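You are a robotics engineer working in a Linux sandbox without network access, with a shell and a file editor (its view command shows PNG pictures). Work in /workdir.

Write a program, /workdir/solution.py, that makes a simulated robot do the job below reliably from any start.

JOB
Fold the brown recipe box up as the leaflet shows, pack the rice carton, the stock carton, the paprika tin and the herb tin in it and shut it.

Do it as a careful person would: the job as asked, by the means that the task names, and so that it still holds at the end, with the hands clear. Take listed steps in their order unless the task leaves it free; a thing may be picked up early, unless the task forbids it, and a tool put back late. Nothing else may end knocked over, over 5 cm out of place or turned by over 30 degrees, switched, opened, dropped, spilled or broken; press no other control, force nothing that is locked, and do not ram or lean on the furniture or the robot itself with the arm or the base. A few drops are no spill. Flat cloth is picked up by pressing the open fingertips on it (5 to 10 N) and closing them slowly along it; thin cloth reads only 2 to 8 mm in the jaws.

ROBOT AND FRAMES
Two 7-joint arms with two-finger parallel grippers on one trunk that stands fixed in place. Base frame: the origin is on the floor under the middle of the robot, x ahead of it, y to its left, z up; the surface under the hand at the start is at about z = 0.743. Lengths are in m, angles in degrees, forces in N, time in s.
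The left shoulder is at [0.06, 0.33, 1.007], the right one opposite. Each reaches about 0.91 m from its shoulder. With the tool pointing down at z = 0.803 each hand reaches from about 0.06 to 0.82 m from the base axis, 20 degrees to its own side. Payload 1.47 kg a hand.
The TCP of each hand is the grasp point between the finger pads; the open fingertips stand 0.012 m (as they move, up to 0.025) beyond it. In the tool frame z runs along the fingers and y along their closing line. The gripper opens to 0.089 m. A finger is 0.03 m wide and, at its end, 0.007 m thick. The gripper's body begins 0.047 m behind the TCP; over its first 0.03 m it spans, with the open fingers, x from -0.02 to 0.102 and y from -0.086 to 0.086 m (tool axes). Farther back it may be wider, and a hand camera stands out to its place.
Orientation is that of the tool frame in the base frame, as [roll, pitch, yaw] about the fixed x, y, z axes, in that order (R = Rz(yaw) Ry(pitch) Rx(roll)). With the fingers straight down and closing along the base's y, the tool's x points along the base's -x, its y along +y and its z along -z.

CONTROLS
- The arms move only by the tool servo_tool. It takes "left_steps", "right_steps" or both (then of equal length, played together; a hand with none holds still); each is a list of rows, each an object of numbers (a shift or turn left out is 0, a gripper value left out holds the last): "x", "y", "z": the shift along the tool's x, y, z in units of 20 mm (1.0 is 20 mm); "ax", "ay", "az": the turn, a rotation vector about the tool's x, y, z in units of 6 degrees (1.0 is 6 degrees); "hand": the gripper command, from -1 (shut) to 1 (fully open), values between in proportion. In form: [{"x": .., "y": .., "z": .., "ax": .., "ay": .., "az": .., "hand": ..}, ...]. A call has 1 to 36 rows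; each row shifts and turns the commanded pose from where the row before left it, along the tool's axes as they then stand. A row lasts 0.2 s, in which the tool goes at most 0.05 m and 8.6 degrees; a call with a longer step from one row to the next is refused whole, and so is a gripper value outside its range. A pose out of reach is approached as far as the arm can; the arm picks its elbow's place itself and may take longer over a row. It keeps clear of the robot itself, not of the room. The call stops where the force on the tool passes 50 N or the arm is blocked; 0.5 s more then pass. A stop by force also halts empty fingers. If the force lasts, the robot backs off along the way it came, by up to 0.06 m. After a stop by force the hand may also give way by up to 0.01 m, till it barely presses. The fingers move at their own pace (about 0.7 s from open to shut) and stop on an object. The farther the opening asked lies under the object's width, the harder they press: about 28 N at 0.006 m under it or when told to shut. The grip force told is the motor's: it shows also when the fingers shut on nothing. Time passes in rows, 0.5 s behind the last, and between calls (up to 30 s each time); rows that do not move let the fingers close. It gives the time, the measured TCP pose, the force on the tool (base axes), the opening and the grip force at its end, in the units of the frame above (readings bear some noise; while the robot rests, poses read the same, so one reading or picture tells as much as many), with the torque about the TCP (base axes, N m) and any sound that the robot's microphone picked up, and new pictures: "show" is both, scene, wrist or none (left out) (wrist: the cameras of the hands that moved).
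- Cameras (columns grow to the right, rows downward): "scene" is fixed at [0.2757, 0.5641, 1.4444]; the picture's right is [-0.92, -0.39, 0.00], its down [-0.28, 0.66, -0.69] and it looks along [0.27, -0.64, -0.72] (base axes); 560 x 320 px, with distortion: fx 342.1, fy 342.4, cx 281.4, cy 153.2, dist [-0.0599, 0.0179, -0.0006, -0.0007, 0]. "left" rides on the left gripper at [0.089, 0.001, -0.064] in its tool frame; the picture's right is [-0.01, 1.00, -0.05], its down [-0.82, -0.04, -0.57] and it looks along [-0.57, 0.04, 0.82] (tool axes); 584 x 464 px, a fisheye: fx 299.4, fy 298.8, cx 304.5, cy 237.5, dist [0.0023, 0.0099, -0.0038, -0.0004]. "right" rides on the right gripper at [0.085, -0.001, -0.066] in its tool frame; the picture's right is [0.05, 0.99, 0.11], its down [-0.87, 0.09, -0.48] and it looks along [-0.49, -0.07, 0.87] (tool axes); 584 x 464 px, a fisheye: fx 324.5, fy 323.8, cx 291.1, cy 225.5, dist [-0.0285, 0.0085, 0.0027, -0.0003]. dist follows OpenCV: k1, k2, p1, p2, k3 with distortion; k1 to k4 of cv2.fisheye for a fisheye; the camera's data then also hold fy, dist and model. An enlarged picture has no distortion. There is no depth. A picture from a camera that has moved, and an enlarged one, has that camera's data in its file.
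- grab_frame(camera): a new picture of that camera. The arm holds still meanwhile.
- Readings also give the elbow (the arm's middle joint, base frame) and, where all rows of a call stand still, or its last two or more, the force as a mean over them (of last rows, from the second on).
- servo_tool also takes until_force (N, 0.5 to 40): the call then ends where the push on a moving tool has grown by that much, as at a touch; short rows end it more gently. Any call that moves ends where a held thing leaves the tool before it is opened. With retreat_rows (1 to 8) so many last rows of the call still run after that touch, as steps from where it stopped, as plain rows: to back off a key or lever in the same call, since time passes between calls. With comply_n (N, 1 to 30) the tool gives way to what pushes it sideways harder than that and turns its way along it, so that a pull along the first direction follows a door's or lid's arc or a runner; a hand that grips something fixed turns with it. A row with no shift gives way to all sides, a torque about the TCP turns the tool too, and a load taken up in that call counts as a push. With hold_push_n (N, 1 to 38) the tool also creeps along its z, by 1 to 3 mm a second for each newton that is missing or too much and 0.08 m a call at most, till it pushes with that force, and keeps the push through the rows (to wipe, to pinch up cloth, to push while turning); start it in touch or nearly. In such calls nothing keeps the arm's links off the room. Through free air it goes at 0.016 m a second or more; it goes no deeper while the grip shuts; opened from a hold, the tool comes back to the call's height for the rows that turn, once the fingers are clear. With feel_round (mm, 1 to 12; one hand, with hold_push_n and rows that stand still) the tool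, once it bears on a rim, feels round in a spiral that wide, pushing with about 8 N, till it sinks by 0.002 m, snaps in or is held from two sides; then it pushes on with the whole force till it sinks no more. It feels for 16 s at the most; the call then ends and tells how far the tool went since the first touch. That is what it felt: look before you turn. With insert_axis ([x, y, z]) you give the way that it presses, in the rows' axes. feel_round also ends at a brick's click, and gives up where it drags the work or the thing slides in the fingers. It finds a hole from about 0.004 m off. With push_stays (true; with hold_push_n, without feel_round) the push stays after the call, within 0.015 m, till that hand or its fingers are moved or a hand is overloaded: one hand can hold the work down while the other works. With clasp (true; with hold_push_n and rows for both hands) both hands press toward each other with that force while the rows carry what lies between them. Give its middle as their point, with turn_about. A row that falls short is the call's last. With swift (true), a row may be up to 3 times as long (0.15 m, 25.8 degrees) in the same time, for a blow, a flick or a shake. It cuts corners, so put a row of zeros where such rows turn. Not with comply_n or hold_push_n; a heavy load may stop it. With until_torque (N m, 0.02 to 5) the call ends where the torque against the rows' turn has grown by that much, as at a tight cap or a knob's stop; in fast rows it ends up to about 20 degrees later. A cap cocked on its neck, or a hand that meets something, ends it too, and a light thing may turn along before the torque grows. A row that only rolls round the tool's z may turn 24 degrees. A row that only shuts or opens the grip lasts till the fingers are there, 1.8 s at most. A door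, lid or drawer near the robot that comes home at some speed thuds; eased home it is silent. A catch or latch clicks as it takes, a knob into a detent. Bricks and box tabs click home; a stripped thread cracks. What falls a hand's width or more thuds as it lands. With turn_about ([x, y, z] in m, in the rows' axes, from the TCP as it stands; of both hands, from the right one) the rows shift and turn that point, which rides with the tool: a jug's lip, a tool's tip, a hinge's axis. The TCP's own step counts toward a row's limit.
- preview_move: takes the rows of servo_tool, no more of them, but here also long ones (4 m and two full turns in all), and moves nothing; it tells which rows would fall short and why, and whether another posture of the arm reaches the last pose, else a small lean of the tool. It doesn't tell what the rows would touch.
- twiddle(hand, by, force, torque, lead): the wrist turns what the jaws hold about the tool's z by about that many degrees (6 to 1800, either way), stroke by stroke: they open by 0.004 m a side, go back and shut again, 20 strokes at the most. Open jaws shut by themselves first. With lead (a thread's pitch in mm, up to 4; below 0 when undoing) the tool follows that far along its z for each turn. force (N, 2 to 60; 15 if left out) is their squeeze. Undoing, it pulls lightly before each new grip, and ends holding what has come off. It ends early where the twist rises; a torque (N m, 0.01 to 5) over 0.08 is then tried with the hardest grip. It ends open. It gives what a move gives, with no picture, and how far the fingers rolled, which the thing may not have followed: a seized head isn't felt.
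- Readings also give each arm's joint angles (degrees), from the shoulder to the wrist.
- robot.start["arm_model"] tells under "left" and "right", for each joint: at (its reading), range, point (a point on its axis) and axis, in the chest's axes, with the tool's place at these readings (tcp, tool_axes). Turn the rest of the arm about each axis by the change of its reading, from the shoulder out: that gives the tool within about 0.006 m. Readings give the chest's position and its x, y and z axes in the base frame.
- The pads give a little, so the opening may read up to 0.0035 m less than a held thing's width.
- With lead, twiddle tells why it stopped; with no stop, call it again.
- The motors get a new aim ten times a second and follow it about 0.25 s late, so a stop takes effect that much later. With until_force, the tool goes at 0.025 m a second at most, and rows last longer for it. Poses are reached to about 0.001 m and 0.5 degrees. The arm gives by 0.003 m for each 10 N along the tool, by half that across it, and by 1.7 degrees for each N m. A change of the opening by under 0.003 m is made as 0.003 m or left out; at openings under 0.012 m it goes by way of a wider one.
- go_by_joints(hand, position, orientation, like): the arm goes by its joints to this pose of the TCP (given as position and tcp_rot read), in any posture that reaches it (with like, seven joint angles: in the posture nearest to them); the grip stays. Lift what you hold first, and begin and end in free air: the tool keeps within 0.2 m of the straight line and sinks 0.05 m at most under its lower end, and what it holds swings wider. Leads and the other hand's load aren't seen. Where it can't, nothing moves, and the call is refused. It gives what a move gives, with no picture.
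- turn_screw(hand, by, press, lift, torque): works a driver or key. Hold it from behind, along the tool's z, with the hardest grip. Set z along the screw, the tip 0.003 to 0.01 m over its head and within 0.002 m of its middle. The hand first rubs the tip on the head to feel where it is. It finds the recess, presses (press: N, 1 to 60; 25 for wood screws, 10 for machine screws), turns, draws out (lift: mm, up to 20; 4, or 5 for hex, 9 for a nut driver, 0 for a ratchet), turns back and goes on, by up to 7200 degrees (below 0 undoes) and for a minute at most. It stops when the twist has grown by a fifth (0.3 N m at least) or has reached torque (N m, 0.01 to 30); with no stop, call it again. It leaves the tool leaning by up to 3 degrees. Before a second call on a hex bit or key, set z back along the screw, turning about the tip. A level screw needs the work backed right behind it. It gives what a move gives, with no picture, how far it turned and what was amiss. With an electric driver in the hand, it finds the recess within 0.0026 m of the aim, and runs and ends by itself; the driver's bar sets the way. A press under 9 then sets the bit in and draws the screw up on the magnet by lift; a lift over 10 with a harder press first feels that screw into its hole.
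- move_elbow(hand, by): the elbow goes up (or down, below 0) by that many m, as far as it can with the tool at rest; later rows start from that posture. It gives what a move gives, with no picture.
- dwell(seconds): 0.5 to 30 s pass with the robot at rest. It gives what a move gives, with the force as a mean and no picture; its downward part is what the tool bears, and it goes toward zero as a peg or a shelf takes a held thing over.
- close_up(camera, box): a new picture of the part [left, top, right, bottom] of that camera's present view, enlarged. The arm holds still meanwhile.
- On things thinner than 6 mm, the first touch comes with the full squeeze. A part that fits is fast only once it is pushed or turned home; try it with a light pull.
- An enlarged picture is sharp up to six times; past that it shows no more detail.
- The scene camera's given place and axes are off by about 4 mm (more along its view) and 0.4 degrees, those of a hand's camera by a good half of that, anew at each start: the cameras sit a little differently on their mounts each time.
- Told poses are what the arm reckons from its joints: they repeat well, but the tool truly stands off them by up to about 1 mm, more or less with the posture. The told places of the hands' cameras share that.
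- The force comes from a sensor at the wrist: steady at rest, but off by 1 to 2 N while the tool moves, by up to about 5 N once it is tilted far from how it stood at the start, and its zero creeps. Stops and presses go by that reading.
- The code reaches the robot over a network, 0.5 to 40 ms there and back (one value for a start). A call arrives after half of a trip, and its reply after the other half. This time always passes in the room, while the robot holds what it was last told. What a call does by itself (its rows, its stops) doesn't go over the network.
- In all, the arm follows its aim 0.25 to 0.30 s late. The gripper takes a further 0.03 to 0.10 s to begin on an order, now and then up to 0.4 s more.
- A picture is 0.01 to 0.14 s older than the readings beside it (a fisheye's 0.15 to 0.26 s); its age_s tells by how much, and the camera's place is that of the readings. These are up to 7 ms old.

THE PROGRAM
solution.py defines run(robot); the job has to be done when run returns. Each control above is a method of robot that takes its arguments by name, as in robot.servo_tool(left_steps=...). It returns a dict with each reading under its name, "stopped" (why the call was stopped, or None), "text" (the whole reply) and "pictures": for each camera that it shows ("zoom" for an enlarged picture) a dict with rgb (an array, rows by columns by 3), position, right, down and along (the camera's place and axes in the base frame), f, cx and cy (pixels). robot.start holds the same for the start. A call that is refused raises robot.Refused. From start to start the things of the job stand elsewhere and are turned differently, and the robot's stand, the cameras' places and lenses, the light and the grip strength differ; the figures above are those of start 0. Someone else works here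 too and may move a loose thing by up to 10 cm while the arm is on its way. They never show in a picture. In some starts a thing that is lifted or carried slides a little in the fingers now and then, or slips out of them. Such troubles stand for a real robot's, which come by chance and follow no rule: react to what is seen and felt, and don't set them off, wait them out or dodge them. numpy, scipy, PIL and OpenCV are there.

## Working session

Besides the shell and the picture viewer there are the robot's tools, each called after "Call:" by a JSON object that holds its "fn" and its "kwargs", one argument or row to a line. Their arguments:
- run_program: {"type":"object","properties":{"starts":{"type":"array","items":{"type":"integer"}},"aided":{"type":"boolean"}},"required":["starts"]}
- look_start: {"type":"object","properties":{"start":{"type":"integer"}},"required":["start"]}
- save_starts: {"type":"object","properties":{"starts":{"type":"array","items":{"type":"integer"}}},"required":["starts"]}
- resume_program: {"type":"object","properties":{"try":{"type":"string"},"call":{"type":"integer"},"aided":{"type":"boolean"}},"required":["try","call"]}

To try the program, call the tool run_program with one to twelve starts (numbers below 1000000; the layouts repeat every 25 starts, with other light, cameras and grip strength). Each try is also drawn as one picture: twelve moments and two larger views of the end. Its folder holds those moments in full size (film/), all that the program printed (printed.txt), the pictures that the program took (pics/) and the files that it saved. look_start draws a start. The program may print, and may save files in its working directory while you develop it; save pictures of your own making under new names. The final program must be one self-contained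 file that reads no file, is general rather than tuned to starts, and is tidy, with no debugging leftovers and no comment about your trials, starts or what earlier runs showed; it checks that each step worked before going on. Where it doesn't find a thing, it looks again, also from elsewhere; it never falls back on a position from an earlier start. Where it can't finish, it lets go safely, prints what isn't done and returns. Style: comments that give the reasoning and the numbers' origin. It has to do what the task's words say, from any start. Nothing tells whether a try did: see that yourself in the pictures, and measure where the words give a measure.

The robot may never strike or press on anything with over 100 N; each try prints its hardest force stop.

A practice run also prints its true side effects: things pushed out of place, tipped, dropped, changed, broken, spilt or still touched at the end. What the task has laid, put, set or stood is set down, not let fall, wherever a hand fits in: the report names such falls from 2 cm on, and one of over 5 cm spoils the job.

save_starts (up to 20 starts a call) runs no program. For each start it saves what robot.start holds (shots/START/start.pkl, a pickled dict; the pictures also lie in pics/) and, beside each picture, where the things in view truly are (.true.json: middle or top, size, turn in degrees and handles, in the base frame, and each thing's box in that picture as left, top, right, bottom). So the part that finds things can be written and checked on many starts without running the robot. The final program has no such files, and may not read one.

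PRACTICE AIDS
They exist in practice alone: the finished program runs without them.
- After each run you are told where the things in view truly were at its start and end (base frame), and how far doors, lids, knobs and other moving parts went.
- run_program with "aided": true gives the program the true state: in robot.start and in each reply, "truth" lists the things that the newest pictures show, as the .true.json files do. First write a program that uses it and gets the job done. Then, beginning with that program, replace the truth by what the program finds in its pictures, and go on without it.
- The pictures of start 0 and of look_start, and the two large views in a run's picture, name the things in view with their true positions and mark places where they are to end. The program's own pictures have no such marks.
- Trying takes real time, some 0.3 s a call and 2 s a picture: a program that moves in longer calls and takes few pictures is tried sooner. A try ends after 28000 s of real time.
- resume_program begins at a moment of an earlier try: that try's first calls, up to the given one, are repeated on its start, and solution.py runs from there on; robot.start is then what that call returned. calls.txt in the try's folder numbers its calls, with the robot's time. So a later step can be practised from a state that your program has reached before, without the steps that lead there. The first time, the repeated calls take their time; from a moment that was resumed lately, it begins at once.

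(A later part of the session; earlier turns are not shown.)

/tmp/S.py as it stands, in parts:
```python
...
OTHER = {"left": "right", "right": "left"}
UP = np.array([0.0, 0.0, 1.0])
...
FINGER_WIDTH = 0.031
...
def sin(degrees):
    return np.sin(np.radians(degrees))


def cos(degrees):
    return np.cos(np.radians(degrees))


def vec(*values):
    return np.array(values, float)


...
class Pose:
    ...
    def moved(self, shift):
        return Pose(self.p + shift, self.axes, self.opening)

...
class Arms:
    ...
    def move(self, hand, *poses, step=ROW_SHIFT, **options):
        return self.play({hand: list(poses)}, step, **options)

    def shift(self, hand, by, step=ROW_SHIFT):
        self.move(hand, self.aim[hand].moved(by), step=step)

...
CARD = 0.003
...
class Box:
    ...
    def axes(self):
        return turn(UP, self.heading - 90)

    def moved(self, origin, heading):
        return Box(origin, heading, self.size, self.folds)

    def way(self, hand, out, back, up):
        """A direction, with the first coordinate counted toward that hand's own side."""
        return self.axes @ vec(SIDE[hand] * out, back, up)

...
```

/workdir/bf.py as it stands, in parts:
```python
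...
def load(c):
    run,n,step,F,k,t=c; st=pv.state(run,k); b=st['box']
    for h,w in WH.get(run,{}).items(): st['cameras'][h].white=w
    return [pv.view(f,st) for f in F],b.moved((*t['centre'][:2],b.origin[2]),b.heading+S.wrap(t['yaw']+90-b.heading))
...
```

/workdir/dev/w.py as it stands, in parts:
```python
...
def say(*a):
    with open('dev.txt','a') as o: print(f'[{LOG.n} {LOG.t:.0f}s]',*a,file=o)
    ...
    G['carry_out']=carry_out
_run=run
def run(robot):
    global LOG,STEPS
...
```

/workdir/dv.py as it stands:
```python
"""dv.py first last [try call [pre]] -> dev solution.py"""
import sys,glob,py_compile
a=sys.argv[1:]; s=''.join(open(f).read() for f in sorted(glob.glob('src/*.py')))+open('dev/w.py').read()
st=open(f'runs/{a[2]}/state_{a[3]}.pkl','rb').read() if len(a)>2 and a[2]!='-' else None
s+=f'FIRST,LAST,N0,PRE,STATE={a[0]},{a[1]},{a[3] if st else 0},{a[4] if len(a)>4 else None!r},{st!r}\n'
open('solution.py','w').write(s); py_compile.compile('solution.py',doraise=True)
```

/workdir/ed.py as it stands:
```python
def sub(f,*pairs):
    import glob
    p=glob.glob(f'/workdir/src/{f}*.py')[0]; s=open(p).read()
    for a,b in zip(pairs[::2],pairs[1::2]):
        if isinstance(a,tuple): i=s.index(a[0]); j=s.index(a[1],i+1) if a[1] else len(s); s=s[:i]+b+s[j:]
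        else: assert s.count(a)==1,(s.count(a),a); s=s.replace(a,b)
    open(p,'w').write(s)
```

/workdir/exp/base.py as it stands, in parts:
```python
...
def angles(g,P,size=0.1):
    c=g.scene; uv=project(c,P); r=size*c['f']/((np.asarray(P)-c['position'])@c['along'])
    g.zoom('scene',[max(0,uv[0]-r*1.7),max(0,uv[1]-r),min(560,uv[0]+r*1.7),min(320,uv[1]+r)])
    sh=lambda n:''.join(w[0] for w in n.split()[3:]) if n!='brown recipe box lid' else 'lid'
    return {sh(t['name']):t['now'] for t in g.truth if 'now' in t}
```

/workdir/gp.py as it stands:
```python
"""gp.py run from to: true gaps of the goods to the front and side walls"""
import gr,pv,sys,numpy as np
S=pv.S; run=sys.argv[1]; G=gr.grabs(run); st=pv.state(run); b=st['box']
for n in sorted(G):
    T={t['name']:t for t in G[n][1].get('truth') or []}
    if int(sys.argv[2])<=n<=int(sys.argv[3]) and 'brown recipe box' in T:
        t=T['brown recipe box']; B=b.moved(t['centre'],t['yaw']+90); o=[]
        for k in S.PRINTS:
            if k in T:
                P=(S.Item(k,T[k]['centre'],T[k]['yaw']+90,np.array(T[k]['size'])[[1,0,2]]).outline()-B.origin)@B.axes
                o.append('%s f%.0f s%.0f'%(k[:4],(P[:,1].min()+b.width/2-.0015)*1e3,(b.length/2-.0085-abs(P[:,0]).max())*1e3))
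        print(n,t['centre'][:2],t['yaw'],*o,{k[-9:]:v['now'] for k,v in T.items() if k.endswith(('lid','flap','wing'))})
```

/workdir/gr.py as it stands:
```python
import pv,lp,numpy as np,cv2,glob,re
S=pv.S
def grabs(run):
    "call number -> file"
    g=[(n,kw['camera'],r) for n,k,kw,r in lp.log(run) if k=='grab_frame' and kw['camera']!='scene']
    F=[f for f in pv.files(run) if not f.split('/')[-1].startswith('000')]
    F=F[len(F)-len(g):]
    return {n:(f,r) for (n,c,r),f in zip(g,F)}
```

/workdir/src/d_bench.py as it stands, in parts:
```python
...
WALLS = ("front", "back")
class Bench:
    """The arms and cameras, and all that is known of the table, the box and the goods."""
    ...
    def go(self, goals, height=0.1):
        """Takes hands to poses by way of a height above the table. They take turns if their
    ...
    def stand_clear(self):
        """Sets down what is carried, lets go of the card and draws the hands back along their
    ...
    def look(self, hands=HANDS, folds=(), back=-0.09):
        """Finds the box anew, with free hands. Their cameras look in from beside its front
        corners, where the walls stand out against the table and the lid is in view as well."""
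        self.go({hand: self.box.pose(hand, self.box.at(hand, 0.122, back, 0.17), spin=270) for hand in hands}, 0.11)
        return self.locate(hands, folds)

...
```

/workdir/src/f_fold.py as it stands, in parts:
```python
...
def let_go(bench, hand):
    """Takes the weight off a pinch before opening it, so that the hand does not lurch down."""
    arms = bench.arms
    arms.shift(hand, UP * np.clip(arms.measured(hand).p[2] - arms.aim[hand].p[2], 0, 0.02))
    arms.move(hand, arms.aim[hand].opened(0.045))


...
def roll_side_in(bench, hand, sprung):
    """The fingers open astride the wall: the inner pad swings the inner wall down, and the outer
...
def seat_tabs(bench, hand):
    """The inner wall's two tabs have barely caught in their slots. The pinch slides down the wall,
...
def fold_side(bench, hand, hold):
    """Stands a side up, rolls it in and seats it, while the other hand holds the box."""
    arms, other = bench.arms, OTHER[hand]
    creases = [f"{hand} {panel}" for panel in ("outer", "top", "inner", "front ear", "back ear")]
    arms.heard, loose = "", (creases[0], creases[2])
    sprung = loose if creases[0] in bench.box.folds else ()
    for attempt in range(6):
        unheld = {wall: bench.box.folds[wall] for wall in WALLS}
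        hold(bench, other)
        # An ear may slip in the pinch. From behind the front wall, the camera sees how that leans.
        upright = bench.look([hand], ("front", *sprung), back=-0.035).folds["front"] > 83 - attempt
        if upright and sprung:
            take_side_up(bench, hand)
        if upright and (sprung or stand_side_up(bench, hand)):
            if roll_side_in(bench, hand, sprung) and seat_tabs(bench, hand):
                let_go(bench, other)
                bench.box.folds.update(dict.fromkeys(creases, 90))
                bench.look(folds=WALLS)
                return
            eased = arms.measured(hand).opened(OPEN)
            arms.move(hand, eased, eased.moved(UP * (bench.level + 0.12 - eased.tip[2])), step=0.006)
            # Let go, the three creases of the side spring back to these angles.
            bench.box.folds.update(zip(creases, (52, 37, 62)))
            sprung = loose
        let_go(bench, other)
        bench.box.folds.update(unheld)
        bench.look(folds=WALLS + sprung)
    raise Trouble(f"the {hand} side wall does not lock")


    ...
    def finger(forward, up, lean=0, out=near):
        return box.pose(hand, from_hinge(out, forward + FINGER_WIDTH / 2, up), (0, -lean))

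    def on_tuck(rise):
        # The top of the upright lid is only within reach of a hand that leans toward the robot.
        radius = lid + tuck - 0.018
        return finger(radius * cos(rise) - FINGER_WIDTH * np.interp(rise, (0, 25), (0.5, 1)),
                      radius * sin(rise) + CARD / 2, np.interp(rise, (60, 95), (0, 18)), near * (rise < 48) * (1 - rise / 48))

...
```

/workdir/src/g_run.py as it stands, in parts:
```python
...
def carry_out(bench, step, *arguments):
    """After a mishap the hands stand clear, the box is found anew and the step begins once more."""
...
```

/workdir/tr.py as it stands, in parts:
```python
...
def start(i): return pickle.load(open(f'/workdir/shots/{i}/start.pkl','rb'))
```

```bash
cd /workdir && cat > /tmp/a.py <<'E'
from ed import sub
sub('f_','''    arms.heard, loose = "", (creases[0], creases[2])
    sprung = loose if creases[0] in bench.box.folds else ()
    for attempt in range(6):
        unheld = {wall: bench.box.folds[wall] for wall in WALLS}
''','''
    def bent():
        return tuple(name for name in creases[:3:2] if name in bench.box.folds)

    for attempt in range(6):
        unheld, sprung = {wall: bench.box.folds[wall] for wall in WALLS}, bent()
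''',
'''            if roll_side_in(bench, hand, sprung) and seat_tabs(bench, hand):
                let_go(bench, other)
''','''            # If it is let go from here on, the side's three creases spring back to these angles.
            bench.box.folds.update(zip(creases, (52, 37, 62)))
            arms.heard = arms.heard if sprung else ""
            if roll_side_in(bench, hand, sprung) and seat_tabs(bench, hand):
                let_go(bench, other)
''',
'''            # Let go, the three creases of the side spring back to these angles.
            bench.box.folds.update(zip(creases, (52, 37, 62)))
            sprung = loose
''','','WALLS + sprung','WALLS + bent()')
w=open('dev/w.py').read()
w=w.replace("_run=run\n",'''def fault(name,k,kind='stop',nth=1):
    """in the nth run of that function: a stop at its kth move, or a wrong place of the box"""
    G=globals(); f=G[name]; seen=[0]
    def g(bench,*a,**kw):
        seen[0]+=1
        if seen[0]!=nth: return f(bench,*a,**kw)
        say('! FAULT',name,kind,k)
        if kind=='shift': bench.box.origin+=bench.box.axes@vec(*k,0); return f(bench,*a,**kw)
        n0=LOG.n; real=LOG.servo_tool
        def st(**o):
            r=real(**o)
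            return {**r,'stopped':'fake stop'} if LOG.n-n0==k else r
        LOG.servo_tool=st
        try: return f(bench,*a,**kw)
        finally: del LOG.servo_tool
    g.__name__=name; G[name]=g
def miss_tuck():
    G=globals(); f=G['tuck_in']; pd=Bench.press_down
    def g(bench,hand):
        G['tuck_in']=f
        def p(s,h,n,t):
            if n==14: raise KeyError
            pd(s,h,n,t)
        Bench.press_down=p
        try: f(bench,hand)
        except KeyError: say('! FAULT tuck'); bench.arms.shift(hand,bench.box.way(hand,0,-0.07,0.01),step=0.01); bench.arms.shift(OTHER[hand],UP*0.03,step=0.006)
        Bench.press_down=pd; return False
    G['tuck_in']=g
_run=run
''')
open('dev/w.py','w').write(w)
E
python - < /tmp/a.py; python - <<'E'
import pickle,glob
for s in (16,17,18,19,20,21):
    f=glob.glob(f'runs/*_start2{s}/log.pkl')
    import lp
    print(s,[pickle.load(open(x,'rb'))['left_position'] for x in glob.glob(f'shots/{s}/start.pkl')])
E
cat > /tmp/pre.txt <<'E'
k=int(abs(LOG.start['left_position'][0])*1e4)%3
say('! plan',k)
miss_tuck()
if k==0: fault('raise_back_wall',6); fault('fold_ear',2,nth=2); fault('roll_side_in',3); fault('shove',1)
if k==1: fault('raise_back_wall',10); fault('hold_front_wall',(0.01,-0.04),'shift'); fault('seat_tabs',2,nth=2); fault('fold_wing',7)
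if k==2: fault('slide',7); fault('raise_front_wall',8); fault('clamp_ears',(0.03,0),'shift'); fault('hold_side_wall',(0.04,0),'shift')
E
python dv.py 0 14 - - "$(cat /tmp/pre.txt)"
```

```text
16 [[0.4215, 0.3284, 1.0185]]
17 [[0.4426, 0.229, 1.078]]
18 [[0.454, 0.3059, 1.0317]]
19 [[0.4821, 0.2303, 0.9849]]
20 [[0.4138, 0.2648, 1.076]]
21 [[0.4361, 0.1552, 0.9941]]
```

Call:
{"fn": "run_program", "kwargs": {
  "starts": [16,17,21],
  "aided": true
}}

```text
start 16: the program ran to its end; ended at 740 s after 373 calls; force stops 0; side effects: none; picture: runs/084_start16/film.png
truly, at the start (base frame, m): brown recipe box middle [0.437, 0.144, 0.735], turned -84.0 degrees; rice carton middle [0.381, 0.431, 0.748], turned -116.0 degrees; brown recipe box inside top [0.441, 0.145, 0.736], turned -84.0 degrees; stock carton middle [0.629, 0.39, 0.745], turned 0.0 degrees; paprika tin middle [0.628, -0.096, 0.747], turned -134.0 degrees; herb tin middle [0.479, -0.181, 0.747], turned -118.0 degrees; brown recipe box left wall top middle [0.418, 0.311, 0.735], turned to 0.0 degrees (shut 90.0, open 0.0); brown recipe box left inner wall middle [0.415, 0.344, 0.735], turned to 0.0 degrees (shut 90.0, open 0.0); brown recipe box left outer wall middle [0.422, 0.278, 0.735], turned to 0.0 degrees (shut 90.0, open 0.0); brown recipe box right inner wall middle [0.458, -0.055, 0.735], turned to 0.0 degrees (shut 90.0, open 0.0); brown recipe box left back ear middle [0.523, 0.289, 0.735], turned to 0.0 degrees (shut 90.0, open 0.0); brown recipe box right wall top middle [0.455, -0.023, 0.735], turned to 0.0 degrees (shut 90.0, open 0.0); brown recipe box left front ear middle [0.321, 0.266, 0.735], turned to -0.0 degrees (shut 90.0, open 0.0); brown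 recipe box right outer wall middle [0.451, 0.01, 0.735], turned to 0.0 degrees (shut 90.0, open 0.0); brown recipe box right back ear middle [0.553, 0.022, 0.735], turned to 0.0 degrees (shut 90.0, open 0.0); brown recipe box right front ear middle [0.35, 0.0, 0.735], turned to -0.0 degrees (shut 90.0, open 0.0)
truly, at the end (base frame, m): brown recipe box middle [0.478, 0.052, 0.735], turned -85.0 degrees; rice carton middle [0.381, 0.431, 0.748], turned -116.0 degrees; brown recipe box inside top [0.482, 0.053, 0.736], turned -85.0 degrees; stock carton middle [0.629, 0.39, 0.745], turned 0.0 degrees; paprika tin middle [0.648, -0.126, 0.747], turned -130.0 degrees; herb tin middle [0.661, -0.191, 0.747], turned -114.0 degrees; brown recipe box right inner wall middle [0.49, -0.073, 0.811], turned to 18.0 degrees (shut 90.0, open 0.0); brown recipe box left front ear middle [0.42, 0.149, 0.77], turned to 89.6 degrees (shut 90.0, open 0.0); brown recipe box right front ear middle [0.44, -0.055, 0.77], turned to 87.0 degrees (shut 90.0, open 0.0); brown recipe box right wall top middle [0.491, -0.09, 0.783], turned to 56.5 degrees (shut 90.0, open 0.0); brown recipe box left lid wing middle [0.579, 0.178, 0.862], turned to -1.5 degrees (shut 90.0, open 0.0); brown recipe box right lid wing middle [0.6, -0.052, 0.862], turned to -0.0 degrees (shut 90.0, open 0.0); brown recipe box tuck flap middle [0.617, 0.065, 0.954], turned to -0.0 degrees (shut 90.0, open 0.0); brown recipe box right outer wall middle [0.489, -0.071, 0.757], turned to 49.1 degrees (shut 90.0, open 0.0); brown recipe box front wall middle [0.398, 0.045, 0.763], turned to 76.6 degrees (shut 90.0, open 0.0); brown recipe box left back ear middle [0.518, 0.159, 0.771], turned to 87.6 degrees (shut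 90.0, open 0.0)
truly, parts that move: brown recipe box left wall top turns from 90 (shut) to 0 (open) degrees: 0 at the start, 0 to 0.1 on the way, 0.1 at the end; brown recipe box left inner wall turns from 90 (shut) to 0 (open) degrees: 0 at the start, 0 to 0 on the way, -0 at the end; brown recipe box left outer wall turns from 90 (shut) to 0 (open) degrees: 0 at the start, -0.1 to 0.8 on the way, 0 at the end; brown recipe box right inner wall turns from 90 (shut) to 0 (open) degrees: 0 at the start, 0 to 37.2 on the way, 18 at the end; brown recipe box left back ear turns from 90 (shut) to 0 (open) degrees: 0 at the start, 0 to 147.9 on the way, 87.6 at the end; brown recipe box right wall top turns from 90 (shut) to 0 (open) degrees: 0 at the start, 0 to 98.2 on the way, 56.5 at the end; brown recipe box left front ear turns from 90 (shut) to 0 (open) degrees: -0 at the start, -0 to 164.5 on the way, 89.6 at the end; brown recipe box right outer wall turns from 90 (shut) to 0 (open) degrees: 0 at the start, 0 to 90.4 on the way, 49.1 at the end
Stopped: the right side wall does not lock. Not done: rolling the right wall in, rolling the left wall in, packing the stock carton, packing the paprika tin, packing the herb tin, packing the rice carton, making room for the lid's flaps, folding the lid's right wing, folding the lid's left wing, shutting the lid.

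start 17: the program ran to its end; ended at 1083 s after 566 calls; force stops 0; side effects: none; picture: runs/084_start17/film.png
truly, at the start (base frame, m): brown recipe box middle [0.533, -0.005, 0.747], turned -92.0 degrees; rice carton middle [0.68, 0.239, 0.76], turned 43.0 degrees; brown recipe box inside top [0.537, -0.005, 0.748], turned -92.0 degrees; stock carton middle [0.523, 0.287, 0.758], turned 111.0 degrees; paprika tin middle [0.487, -0.311, 0.76], turned -54.0 degrees; herb tin middle [0.61, -0.268, 0.76], turned -85.0 degrees; brown recipe box right front ear middle [0.432, -0.139, 0.747], turned to -0.0 degrees (shut 90.0, open 0.0); brown recipe box right wall top middle [0.528, -0.184, 0.747], turned to 0.0 degrees (shut 90.0, open 0.0); brown recipe box right outer wall middle [0.529, -0.148, 0.747], turned to 0.0 degrees (shut 90.0, open 0.0); brown recipe box left front ear middle [0.441, 0.135, 0.747], turned to -0.0 degrees (shut 90.0, open 0.0); brown recipe box right inner wall middle [0.527, -0.218, 0.747], turned to 0.0 degrees (shut 90.0, open 0.0); brown recipe box left inner wall middle [0.54, 0.208, 0.747], turned to 0.0 degrees (shut 90.0, open 0.0); brown recipe box left wall top middle [0.539, 0.173, 0.747], turned to 0.0 degrees (shut 90.0, open 0.0); brown recipe box left outer wall middle [0.538, 0.138, 0.747], turned to 0.0 degrees (shut 90.0, open 0.0); brown recipe box front wall middle [0.435, -0.002, 0.747], turned to 0.0 degrees (shut 90.0, open 0.0); brown recipe box right back ear middle [0.626, -0.145, 0.747], turned to 0.0 degrees (shut 90.0, open 0.0)
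truly, at the end (base frame, m): brown recipe box middle [0.501, 0.064, 0.747], turned -83.0 degrees; rice carton middle [0.509, 0.022, 0.763], turned -81.0 degrees; brown recipe box inside top [0.505, 0.065, 0.748], turned -83.0 degrees; stock carton middle [0.494, 0.129, 0.761], turned 99.0 degrees; paprika tin middle [0.538, 0.077, 0.763], turned -5.0 degrees; herb tin middle [0.473, 0.069, 0.763], turned -33.0 degrees; brown recipe box tuck flap middle [0.451, 0.058, 0.9], turned to 55.5 degrees (shut 90.0, open 0.0); brown recipe box left lid wing middle [0.492, 0.162, 0.842], turned to 93.5 degrees (shut 90.0, open 0.0); brown recipe box right lid wing middle [0.516, -0.032, 0.842], turned to 94.8 degrees (shut 90.0, open 0.0); brown recipe box lid middle [0.523, 0.067, 0.858], turned to 44.1 degrees (shut 90.0, open 0.0); brown recipe box left wall top middle [0.487, 0.171, 0.811], turned to 92.2 degrees (shut 90.0, open 0.0); brown recipe box right wall top middle [0.514, -0.043, 0.811], turned to 91.6 degrees (shut 90.0, open 0.0); brown recipe box left outer wall middle [0.487, 0.174, 0.779], turned to 89.6 degrees (shut 90.0, open 0.0); brown recipe box left inner wall middle [0.488, 0.167, 0.779], turned to 87.1 degrees (shut 90.0, open 0.0); brown recipe box front wall middle [0.435, 0.056, 0.779], turned to 90.3 degrees (shut 90.0, open 0.0); brown recipe box right outer wall middle [0.514, -0.046, 0.779], turned to 89.6 degrees (shut 90.0, open 0.0)
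truly, parts that move: brown recipe box right front ear turns from 90 (shut) to 0 (open) degrees: -0 at the start, -0 to 166.9 on the way, 89.6 at the end; brown recipe box right wall top turns from 90 (shut) to 0 (open) degrees: 0 at the start, 0 to 99.7 on the way, 91.6 at the end; brown recipe box right outer wall turns from 90 (shut) to 0 (open) degrees: 0 at the start, 0 to 90.4 on the way, 89.6 at the end; brown recipe box left front ear turns from 90 (shut) to 0 (open) degrees: -0 at the start, -0 to 166.5 on the way, 89.6 at the end; brown recipe box right inner wall turns from 90 (shut) to 0 (open) degrees: 0 at the start, 0 to 108.3 on the way, 87.8 at the end; brown recipe box left inner wall turns from 90 (shut) to 0 (open) degrees: 0 at the start, 0 to 107.8 on the way, 87.1 at the end; brown recipe box left wall top turns from 90 (shut) to 0 (open) degrees: 0 at the start, 0 to 98.6 on the way, 92.2 at the end; brown recipe box left outer wall turns from 90 (shut) to 0 (open) degrees: 0 at the start, 0 to 90.4 on the way, 89.6 at the end
Stopped: the tuck flap does not go in. Not done: shutting the lid.

start 21: the program ran to its end; ended at 267 s after 177 calls; force stops 0; side effects: none; picture: runs/084_start21/film.png
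truly, at the start (base frame, m): brown recipe box middle [0.581, -0.066, 0.742], turned 43.0 degrees; rice carton middle [0.513, 0.318, 0.756], turned -69.0 degrees; brown recipe box inside top [0.578, -0.062, 0.744], turned 43.0 degrees; stock carton middle [0.528, -0.298, 0.754], turned -74.0 degrees; paprika tin middle [0.724, -0.253, 0.756], turned -69.0 degrees; herb tin middle [0.746, 0.292, 0.756], turned -127.0 degrees; brown recipe box tuck flap middle [0.378, 0.153, 0.742], turned to 0.0 degrees (shut 90.0, open 0.0); brown recipe box lid middle [0.444, 0.082, 0.742], turned to 0.0 degrees (shut 90.0, open 0.0); brown recipe box right lid wing middle [0.527, 0.162, 0.742], turned to 0.0 degrees (shut 90.0, open 0.0); brown recipe box back wall middle [0.512, 0.009, 0.742], turned to -0.0 degrees (shut 90.0, open 0.0); brown recipe box left lid wing middle [0.358, 0.004, 0.742], turned to 0.0 degrees (shut 90.0, open 0.0); brown recipe box left wall top middle [0.458, -0.18, 0.742], turned to 0.0 degrees (shut 90.0, open 0.0); brown recipe box left inner wall middle [0.435, -0.202, 0.742], turned to 0.0 degrees (shut 90.0, open 0.0); brown recipe box left outer wall middle [0.482, -0.158, 0.742], turned to 0.0 degrees (shut 90.0, open 0.0); brown recipe box right back ear middle [0.611, 0.099, 0.742], turned to 0.0 degrees (shut 90.0, open 0.0); brown recipe box left back ear middle [0.415, -0.084, 0.742], turned to 0.0 degrees (shut 90.0, open 0.0)
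truly, at the end (base frame, m): brown recipe box middle [0.522, 0.021, 0.742], turned -85.0 degrees; rice carton middle [0.557, 0.36, 0.756], turned -89.0 degrees; brown recipe box inside top [0.526, 0.022, 0.744], turned -85.0 degrees; stock carton middle [0.528, -0.298, 0.754], turned -74.0 degrees; paprika tin middle [0.724, -0.253, 0.756], turned -69.0 degrees; herb tin middle [0.746, 0.292, 0.756], turned -127.0 degrees; brown recipe box front wall middle [0.442, 0.015, 0.771], turned to 75.0 degrees (shut 90.0, open 0.0); brown recipe box left front ear middle [0.432, 0.149, 0.77], turned to 0.1 degrees (shut 90.0, open 0.0); brown recipe box left outer wall middle [0.511, 0.156, 0.742], turned to 0.0 degrees (shut 90.0, open 0.0); brown recipe box back wall middle [0.603, 0.028, 0.771], turned to 71.0 degrees (shut 90.0, open 0.0); brown recipe box left wall top middle [0.508, 0.189, 0.742], turned to 0.0 degrees (shut 90.0, open 0.0); brown recipe box left back ear middle [0.592, 0.162, 0.769], turned to -0.1 degrees (shut 90.0, open 0.0); brown recipe box lid middle [0.636, 0.031, 0.865], turned to 0.2 degrees (shut 90.0, open 0.0); brown recipe box left lid wing middle [0.627, 0.146, 0.867], turned to -1.7 degrees (shut 90.0, open 0.0); brown recipe box right front ear middle [0.453, -0.119, 0.77], turned to 0.5 degrees (shut 90.0, open 0.0); brown recipe box left inner wall middle [0.506, 0.221, 0.742], turned to -0.0 degrees (shut 90.0, open 0.0)
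truly, parts that move: brown recipe box tuck flap turns from 90 (shut) to 0 (open) degrees: 0 at the start, -0.3 to 0 on the way, -0.3 at the end; brown recipe box lid turns from 90 (shut) to 0 (open) degrees: 0 at the start, 0 to 9.1 on the way, 0.2 at the end; brown recipe box right lid wing turns from 90 (shut) to 0 (open) degrees: 0 at the start, 0 to 0.1 on the way, 0.1 at the end; brown recipe box back wall turns from 90 (shut) to 0 (open) degrees: -0 at the start, -0.8 to 133.9 on the way, 71 at the end; brown recipe box left lid wing turns from 90 (shut) to 0 (open) degrees: 0 at the start, -1.9 to 26 on the way, -1.7 at the end; brown recipe box left wall top turns from 90 (shut) to 0 (open) degrees: 0 at the start, 0 to 0 on the way, 0 at the end; brown recipe box left inner wall turns from 90 (shut) to 0 (open) degrees: 0 at the start, 0 to 0 on the way, -0 at the end; brown recipe box left outer wall turns from 90 (shut) to 0 (open) degrees: 0 at the start, -0.1 to 0.3 on the way, 0 at the end
Stopped: fake stop. Not done: raising the front and back walls, folding the right ears in, folding the left ears in, setting the back wall up, rolling the right wall in, rolling the left wall in, packing the stock carton, packing the paprika tin, packing the herb tin, packing the rice carton, making room for the lid's flaps, folding the lid's right wing, folding the lid's left wing, shutting the lid.
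```

```bash
cd /workdir && for s in 16 17 21; do grep "!" runs/084_start$s/dev.txt | cut -c1-90 | sed 's/<run_path>.//' | tr '\n' ';'; echo; done; sed -n '/FAULT roll/,$p' runs/084_start16/dev.txt | sed 's/array//g; s/at \[[^]]*\] [-0-9.]* err//' | cut -c1-170 | uniq | head -22; python - 084_start17 480 570 < gp.py | awk 'NR%2'; grep "> tuck_in" runs/084_start17/dev.txt
```

```text
[0 0s] ! plan 0;[65 96s] ! FAULT raise_back_wall stop 6;[77 117s] ! STOOD CLEAR Mishap: fake stop;[151 276s] ! FAULT fold_ear stop 2;[159 286s] ! STOOD CLEAR Mishap: fake stop;[261 524s] ! FAULT roll_side_in stop 3;[270 537s] ! STOOD CLEAR Mishap: fake stop;[372 740s] ! STOOD CLEAR Trouble: the right side wall does not lock;
[0 0s] ! plan 1;[66 97s] ! FAULT raise_back_wall stop 10;[110 212s] ! FAULT hold_front_wall shift (0.01, -0.04);[120 225s] ! STOOD CLEAR Mishap: the front wall is not between the fingers;[285 562s] ! FAULT seat_tabs stop 2;[293 573s] ! STOOD CLEAR Mishap: fake stop;[501 951s] ! FAULT tuck;[565 1083s] ! STOOD CLEAR Trouble: the tuck flap does not go in;
[0 0s] ! plan 2;[35 61s] ! FAULT slide stop 7;[48 77s] ! STOOD CLEAR Mishap: fake stop;[162 237s] ! FAULT raise_front_wall stop 8;[176 267s] ! STOOD CLEAR Mishap: fake stop;
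[261 524s] ! FAULT roll_side_in stop 3
[261 524s] > roll_side_in right
[270 537s] ! STOOD CLEAR <run_path>.Mishap: fake stop
[279 558s]   fit 2 0.73  (([-0.1, -0.8]), -0.3, 0) front=77(+13) lbe=87(-0) lfe=89(-2) rbe=87(-0) rfe=87(+0) ri=18(+44) ro=50(+2) rt=57(-20)
[279 558s] > fold_side right
[286 574s]   fit 1 0.76  (([ 0.4, -2.8]), -0.5, 0) back=75(+14) front=78(-0) lbe=92(-5) lfe=92(-5) ri=18(+24) rt=57(-20)
[286 574s]   fit 1 0.75  (([ 0.2, -1.4]), -0.5, 0) back=75(+14) front=78(+0) lbe=92(-5) lfe=92(-5) ri=18(+25) rt=57(-20)
[293 587s]   fit 2 0.75  (([-0.6,  0.4]), -0.3, 0) front=77(+13) lbe=88(-1) lfe=90(-3) rbe=87(-0) rfe=87(+0) ri=18(+25) ro=50(-1) rt=57(-20)
[293 587s]   fit 2 0.76  (([-0.5,  0.4]), -0.3, 0) front=77(+13) lbe=88(-1) lfe=90(-3) rbe=87(-0) rfe=87(+0) ri=18(+23) ro=50(-1) rt=57(-20)
[301 603s]   fit 1 0.74  (([ 1. , -2.1]), -0.6, 0) back=75(+14) front=78(+0) lbe=91(-4) lfe=91(-4) ri=18(+25) rt=57(-20)
[301 603s]   fit 1 0.73  (([ 0.8, -1.4]), -0.5, 0) back=75(+14) front=78(+0) lbe=91(-4) lfe=91(-4) ri=18(+24) rt=57(-20)
[308 616s]   fit 2 0.77  (([-0.1, -0.2]), 0.0, 0) front=77(+13) lbe=88(-1) lfe=90(-3) rbe=87(-0) rfe=87(+0) ri=18(+22) ro=50(-0) rt=57(-20)
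[315 632s]   fit 1 0.75  (([ 0.6, -1.2]), -0.1, 0) back=75(+14) front=78(+0) lbe=91(-4) lfe=91(-4) ri=18(+24) rt=57(-20)
[315 632s]   fit 1 0.74  (([ 0.4, -0.4]), -0.0, 0) back=75(+14) front=78(+0) lbe=91(-4) lfe=91(-4) ri=18(+23) rt=57(-20)
[322 645s]   fit 2 0.76  (([-0.3,  1.4]), -0.2, 0) front=77(+13) lbe=88(-1) lfe=90(-3) rbe=87(-0) rfe=87(+0) ri=18(+25) ro=50(-1) rt=57(-20)
[322 645s]   fit 2 0.76  (([-0.3,  1.4]), -0.2, 0) front=77(+14) lbe=88(-1) lfe=90(-3) rbe=87(-0) rfe=87(+0) ri=18(+24) ro=50(-1) rt=57(-20)
[330 661s]   fit 1 0.76  (([ 0.1, -2.2]), -0.5, 0) back=75(+14) front=78(+0) lbe=90(-3) lfe=90(-3) ri=18(+24) rt=57(-20)
[330 661s]   fit 1 0.76  (([ 0.1, -2.1]), -0.5, 0) back=75(+14) front=78(+0) lbe=90(-3) lfe=90(-3) ri=18(+23) rt=57(-20)
[337 674s]   fit 2 0.76  (([0.2, 0.4]), -0.3, 0) front=77(+13) lbe=88(-1) lfe=90(-3) rbe=87(+0) rfe=87(+0) ri=18(+22) ro=49(+0) rt=57(-20)
[337 674s]   fit 2 0.77  (([0.2, 0.5]), -0.4, 0) front=77(+13) lbe=88(-1) lfe=90(-3) rbe=87(+0) rfe=87(+0) ri=18(+22) ro=49(+0) rt=57(-20)
[345 690s]   fit 1 0.78  (([ 0.5, -2.9]), -0.3, 0) back=75(+14) front=78(+0) lbe=91(-4) lfe=91(-4) ri=18(+25) rt=57(-20)
[345 690s]   fit 1 0.77  (([ 0.5, -2.7]), -0.3, 0) back=75(+14) front=78(+0) lbe=91(-4) lfe=91(-4) ri=18(+25) rt=57(-20)
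487 [0.48, 0.02] -93.0 rice f20 s33 stoc f29 s17 papr f78 s70 herb f14 s70 {' lid wing': 94.8}
506 [0.478, 0.02] -94.0 rice f21 s33 stoc f29 s17 papr f78 s69 herb f15 s70 {'tuck flap': 55.5, ' lid wing': 93.8, 'e box lid': 52.9}
531 [0.49, 0.041] -88.0 rice f20 s35 stoc f30 s14 papr f79 s69 herb f15 s70 {'tuck flap': 54.4, ' lid wing': 94.8, 'e box lid': 44.7}
558 [0.501, 0.064] -83.0 rice f20 s35 stoc f29 s16 papr f79 s70 herb f13 s70 {'tuck flap': 55.5, ' lid wing': 94.8, 'e box lid': 44.1}
[488 917s] > tuck_in left
[507 963s] > tuck_in left
[532 1017s] > tuck_in left
```

```bash
cd /workdir && python lp.py 084_start17 508 530 | cut -c1-150; grep "^\[50[67]" runs/084_start17/dev.txt | sed 's/array//g' | cut -c1-260
```

```text
[222.3 132.   64.2] [478.   21.2 746. ] -3.6
508 972s 36r |L -149.8 -136.8 205.7 w0.0 g23 F -0.5 0.2 -0.3 |R 213.5 -0.2 97.5 w11.9 g0 F -0.4 -0.4 0.6  
509 972s 2r |L -150.3 -138.3 206.8 w0.0 g23 F -0.7 0.6 -0.2 |R 213.4 -0.2 97.4 w11.9 g0 F -0.5 -0.4 0.7  
510 973s 1r |L -150.3 -138.5 205.8 w0.0 g23 F -0.6 0.5 -0.3 |R 213.5 -0.2 97.5 w11.9 g0 F -0.4 -0.5 0.5  
511 975s 6r |L -150.2 -138.5 205.9 w0.0 g22 F -0.8 0.2 -0.2 |R 114.0 0.1 67.1 w11.9 g0 F -0.3 -0.4 0.7  
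512 976s 1r |L -150.2 -138.5 205.9 w0.0 g23 F -0.8 0.3 -0.3 |R 114.0 0.7 61.5 w11.9 g0 F -0.4 -0.4 1.0  
513 976s 1r |L -150.2 -138.7 206.0 w0.0 g23 F -0.8 0.1 -0.1 |R 113.3 0.7 60.9 w13.2 g3 F 0.8 -4.3 11.3  
514 977s 1r |L -150.2 -138.9 206.1 w0.0 g23 F -1.0 0.4 -0.1 |R 113.6 0.8 60.2 w14.3 g6 F 2.8 -8.2 23.1  
515 978s 1r |L -150.2 -138.6 206.0 w0.0 g23 F -0.7 0.5 -0.2 |R 113.6 0.8 60.3 w14.0 g6 F 0.2 1.1 18.5  
516 980s 9r |L -0.2 -31.9 193.0 w0.0 g22 F -1.0 0.1 -0.2 |R 113.7 0.8 60.2 w14.3 g6 F 0.2 0.2 19.7  
517 983s 11r |L 37.0 -100.2 78.8 w0.0 g22 F -1.5 -0.5 0.3 |R 113.7 0.8 60.2 w14.3 g6 F 0.3 0.3 19.8  
518 986s 14r |L 40.9 -107.5 19.8 w0.0 g22 F -1.4 -0.8 0.3 |R 113.7 0.8 60.2 w14.3 g6 F 0.3 0.4 19.6  
519 991s 18r |L 40.1 -98.8 70.6 w0.0 g23 F -2.1 -1.1 0.0 |R 113.7 0.8 60.2 w14.3 g6 F 0.5 0.4 19.8  
520 994s 12r |L 40.8 -72.5 69.6 w0.0 g22 F -1.1 -0.4 -0.2 |R 113.7 0.8 60.2 w14.3 g6 F 0.3 0.0 19.9  
521 994s 1r |L 41.1 -72.5 64.1 w0.0 g22 F -1.3 -0.8 1.3 |R 113.7 0.8 60.2 w14.3 g7 F 0.3 0.5 19.8  
522 995s 1r |L 40.9 -71.8 63.4 w0.0 g22 F -5.6 -5.0 12.9 |R 113.7 0.8 60.2 w14.0 g6 F 0.3 0.9 19.4  
523 997s 4r |L 40.7 -74.2 56.8 w0.0 g23 F -0.6 -0.0 -0.3 |R 84.1 17.6 133.7 w0.0 g22 F -0.3 -0.4 0.5  
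524 999s 7r |L 40.8 -74.4 57.0 w0.0 g23 F -1.1 -0.7 0.0 |R 83.5 -4.1 99.0 w0.0 g22 F -0.5 -0.5 0.4  
525 1001s 7r |L 40.9 -101.1 71.8 w0.0 g22 F -1.1 0.5 -0.3 |R 83.7 -4.0 99.1 w0.0 g23 F -0.5 -0.3 0.4  
526 1003s 7r |L 40.9 -101.0 71.8 w0.0 g23 F -0.7 0.5 -0.2 |R 83.4 -8.3 70.2 w0.0 g22 F 0.6 -1.0 4.1  stopped in row 7 (right hand): the force
527 1007s 15r |L 40.9 -101.0 71.8 w0.0 g23 F -0.7 0.5 -0.2 |R 83.6 -8.4 70.3 w0.0 g22 F -1.1 0.0 3.1  
528 1008s 5r |L 40.9 -101.0 71.8 w0.0 g23 F -0.7 0.7 -0.3 |R 83.8 -9.1 89.0 w0.0 g23 F -0.4 -0.5 0.2  
529 1016s 36r |L -117.6 -89.9 167.8 w0.0 g23 F -0.5 0.2 -0.3 |R 121.5 -90.0 169.4 w0.0 g23 F -0.2 -0.4 0.1  
530 1017s 2r |L -122.3 -90.3 169.8 w0.0 g22 F -0.1 0.3 -0.2 |R 121.5 -89.9 169.4 w0.0 g22 F -0.1 -0.4 0.2  
[507 963s]   fit 2 0.89 at [478.   21.2] -3.6 err (([-0. ,  1.2]), 0.4, 0) lfe=90(+0) llw=94 lt=92(-2) lid=53(+38) rfe=90(+0) ri=88(+2) rlw=95 ro=90(+0) rt=92(-2) tuck=56(+32)
[507 963s]   fit 2 0.89 at [478.   21.2] -3.6 err (([-0. ,  1.2]), 0.4, 0) lfe=90(+0) llw=94 lt=92(-2) lid=53(+38) rfe=90(+0) ri=88(+2) rlw=95 ro=90(+0) rt=92(-2) tuck=56(+32)
[507 963s] > tuck_in left
```

```bash
cd /workdir && cat > /tmp/a.py <<'E'
from ed import sub
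sub('f_','''    near = length / 2 - 0.07
''','''    near = length / 2 - 0.07
    # The tuck is bent some 22 degrees beyond where it would rest; then it bears on the finger well enough to be lifted.
    past = lid + tuck * cos(45 + 0.6 * box.folds.get("tuck", 0))
''',
'''        return finger(radius * cos(rise) - FINGER_WIDTH * np.interp(rise, (0, 25), (0.5, 1)),
                      radius * sin(rise) + CARD / 2, np.interp(rise, (60, 95), (0, 18)), near * (rise < 48) * (1 - rise / 48))
''','''        return finger(min(past, radius * cos(rise) - FINGER_WIDTH * np.interp(rise, (0, 25), (0.5, 1))),
                      radius * sin(rise) + CARD / 2, np.interp(rise, (60, 95), (0, 18)),
                      np.interp(rise, (0, 48), (near, 0)))
''',
'''    past = lid + tuck * cos(max(45, box.folds.get("tuck", 0) + 10))
''','',
'''    arms.move(hand, finger(past - 0.002, -0.4 * tuck, 5), finger(past - 0.15 * tuck, 0.005), step=0.003)
''','''    arms.move(hand, finger(past - 0.002, -0.4 * tuck, 5), finger(max(past - 0.15 * tuck, width + 0.008), 0.005),
              step=0.003)
''',
'''    bench.go({other: on_wall.moved(box.way(other, 0.1, 0, 0.03)), hand: on_tuck(first).moved(box.way(hand, 0.15, -0.15 * sin(first), 0))})
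''','''    bench.go({other: on_wall.moved(box.way(other, 0.1, 0, 0.03)),
              hand: on_tuck(first).moved(box.way(hand, 0.15, -0.15 * sin(first), 0))})
''')
sub('g_',('def carry_out','def run'),'''def carry_out(bench, step, *arguments):
    """After a mishap the hands stand clear, the box is found anew and the step begins once more."""
    unheld = {wall: angle for wall, angle in bench.box.folds.items() if wall in WALLS}
    for _ in range(2):
        try:
            return step(bench, *arguments)
        except (Mishap, bench.robot.Refused):
            bench.stand_clear()
            bench.box.folds.update(unheld)
            if "back" in bench.box.folds:
                bench.look(folds=WALLS)
    return step(bench, *arguments)


''')
E
python - < /tmp/a.py; python dv.py 14 13 084_start17 507 "split(bench,6); print(tuck_in(bench,'left'),lid_cover(bench))" && echo ok
```

```text
ok
```

```bash
cd /workdir && wc -l src/*.py && cat mk.sh && cat dv.py && ls | head -50
```

```text
  266 src/a_base.py
   97 src/b_box.py
  414 src/c_vision.py
  152 src/d_bench.py
  390 src/e_goods.py
  583 src/f_fold.py
   46 src/g_run.py
 1948 total
#!/bin/bash
# mk.sh files... -> solution.py
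cat "$@" > /workdir/solution.py && python -m py_compile /workdir/solution.py
"""dv.py first last [try call [pre]] -> dev solution.py"""
import sys,glob,py_compile
a=sys.argv[1:]; s=''.join(open(f).read() for f in sorted(glob.glob('src/*.py')))+open('dev/w.py').read()
st=open(f'runs/{a[2]}/state_{a[3]}.pkl','rb').read() if len(a)>2 and a[2]!='-' else None
s+=f'FIRST,LAST,N0,PRE,STATE={a[0]},{a[1]},{a[3] if st else 0},{a[4] if len(a)>4 else None!r},{st!r}\n'
open('solution.py','w').write(s); py_compile.compile('solution.py',doraise=True)
MUJOCO_LOG.TXT
__pycache__
bak
bf.py
bw.py
bw2.py
cam.py
ck.py
cl.py
cs.py
dev
dr.py
dv.py
ed.py
exp
f2.sh
fk.py
fk.sh
fk2.py
gp.py
gr.py
ib.py
ie.sh
it.py
jj.py
kin.py
lg.sh
lint.py
lp.py
ls.py
mk.sh
mont.py
mv.py
o1.py
o2.py
o3.py
off.py
ov.py
pics
pk.py
pre_jam.txt
pv.py
rep.py
runs
shots
sm.py
solution.py
src
start0
```

Call:
{"fn": "resume_program", "kwargs": {
  "try": "084_start17",
  "call": 507,
  "aided": true
}}

```text
start 17: the program ran to its end; ended at 1021 s after 47 calls; force stops 0; side effects: none; picture: runs/085_start17/film.png
truly, at the start (base frame, m): brown recipe box middle [0.533, -0.005, 0.747], turned -92.0 degrees; rice carton middle [0.68, 0.239, 0.76], turned 43.0 degrees; brown recipe box inside top [0.537, -0.005, 0.748], turned -92.0 degrees; stock carton middle [0.523, 0.287, 0.758], turned 111.0 degrees; paprika tin middle [0.487, -0.311, 0.76], turned -54.0 degrees; herb tin middle [0.61, -0.268, 0.76], turned -85.0 degrees; brown recipe box right front ear middle [0.432, -0.139, 0.747], turned to -0.0 degrees (shut 90.0, open 0.0); brown recipe box right wall top middle [0.528, -0.184, 0.747], turned to 0.0 degrees (shut 90.0, open 0.0); brown recipe box right outer wall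 middle [0.529, -0.148, 0.747], turned to 0.0 degrees (shut 90.0, open 0.0); brown recipe box left front ear middle [0.441, 0.135, 0.747], turned to -0.0 degrees (shut 90.0, open 0.0); brown recipe box right inner wall middle [0.527, -0.218, 0.747], turned to 0.0 degrees (shut 90.0, open 0.0); brown recipe box left inner wall middle [0.54, 0.208, 0.747], turned to 0.0 degrees (shut 90.0, open 0.0); brown recipe box left wall top middle [0.539, 0.173, 0.747], turned to 0.0 degrees (shut 90.0, open 0.0); brown recipe box left outer wall middle [0.538, 0.138, 0.747], turned to 0.0 degrees (shut 90.0, open 0.0); brown recipe box front wall middle [0.435, -0.002, 0.747], turned to 0.0 degrees (shut 90.0, open 0.0); brown recipe box right back ear middle [0.626, -0.145, 0.747], turned to 0.0 degrees (shut 90.0, open 0.0)
truly, at the end (base frame, m): brown recipe box middle [0.485, 0.019, 0.747], turned -95.0 degrees; brown recipe box right wall top middle [0.476, -0.088, 0.811], turned to 91.7 degrees (shut 90.0, open 0.0); brown recipe box left wall top middle [0.494, 0.126, 0.811], turned to 92.3 degrees (shut 90.0, open 0.0); brown recipe box right lid wing middle [0.477, -0.078, 0.785], turned to 94.7 degrees (shut 90.0, open 0.0); brown recipe box right outer wall middle [0.476, -0.092, 0.779], turned to 89.6 degrees (shut 90.0, open 0.0); brown recipe box left lid wing middle [0.493, 0.116, 0.785], turned to 93.8 degrees (shut 90.0, open 0.0); brown recipe box right inner wall middle [0.476, -0.085, 0.779], turned to 87.7 degrees (shut 90.0, open 0.0); brown recipe box left outer wall middle [0.494, 0.129, 0.779], turned to 89.6 degrees (shut 90.0, open 0.0); brown recipe box left inner wall middle [0.494, 0.122, 0.779], turned to 87.1 degrees (shut 90.0, open 0.0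); brown recipe box lid middle [0.486, 0.019, 0.809], turned to 91.5 degrees (shut 90.0, open 0.0); brown recipe box front wall middle [0.419, 0.024, 0.779], turned to 89.6 degrees (shut 90.0, open 0.0); brown recipe box tuck flap middle [0.422, 0.024, 0.778], turned to 88.1 degrees (shut 90.0, open 0.0); brown recipe box back wall middle [0.55, 0.013, 0.779], turned to 90.6 degrees (shut 90.0, open 0.0)
truly, parts that move: brown recipe box right front ear turns from 90 (shut) to 0 (open) degrees: -0 at the start, -0 to 166.9 on the way, 89.6 at the end; brown recipe box right wall top turns from 90 (shut) to 0 (open) degrees: 0 at the start, 0 to 99.7 on the way, 91.7 at the end; brown recipe box right outer wall turns from 90 (shut) to 0 (open) degrees: 0 at the start, 0 to 90.4 on the way, 89.6 at the end; brown recipe box left front ear turns from 90 (shut) to 0 (open) degrees: -0 at the start, -0 to 166.5 on the way, 89.6 at the end; brown recipe box right inner wall turns from 90 (shut) to 0 (open) degrees: 0 at the start, 0 to 108.3 on the way, 87.7 at the end; brown recipe box left inner wall turns from 90 (shut) to 0 (open) degrees: 0 at the start, 0 to 107.8 on the way, 87.1 at the end; brown recipe box left wall top turns from 90 (shut) to 0 (open) degrees: 0 at the start, 0 to 98.6 on the way, 92.3 at the end; brown recipe box left outer wall turns from 90 (shut) to 0 (open) degrees: 0 at the start, 0 to 90.4 on the way, 89.6 at the end
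True 1.0
The box is folded, packed and shut.
```

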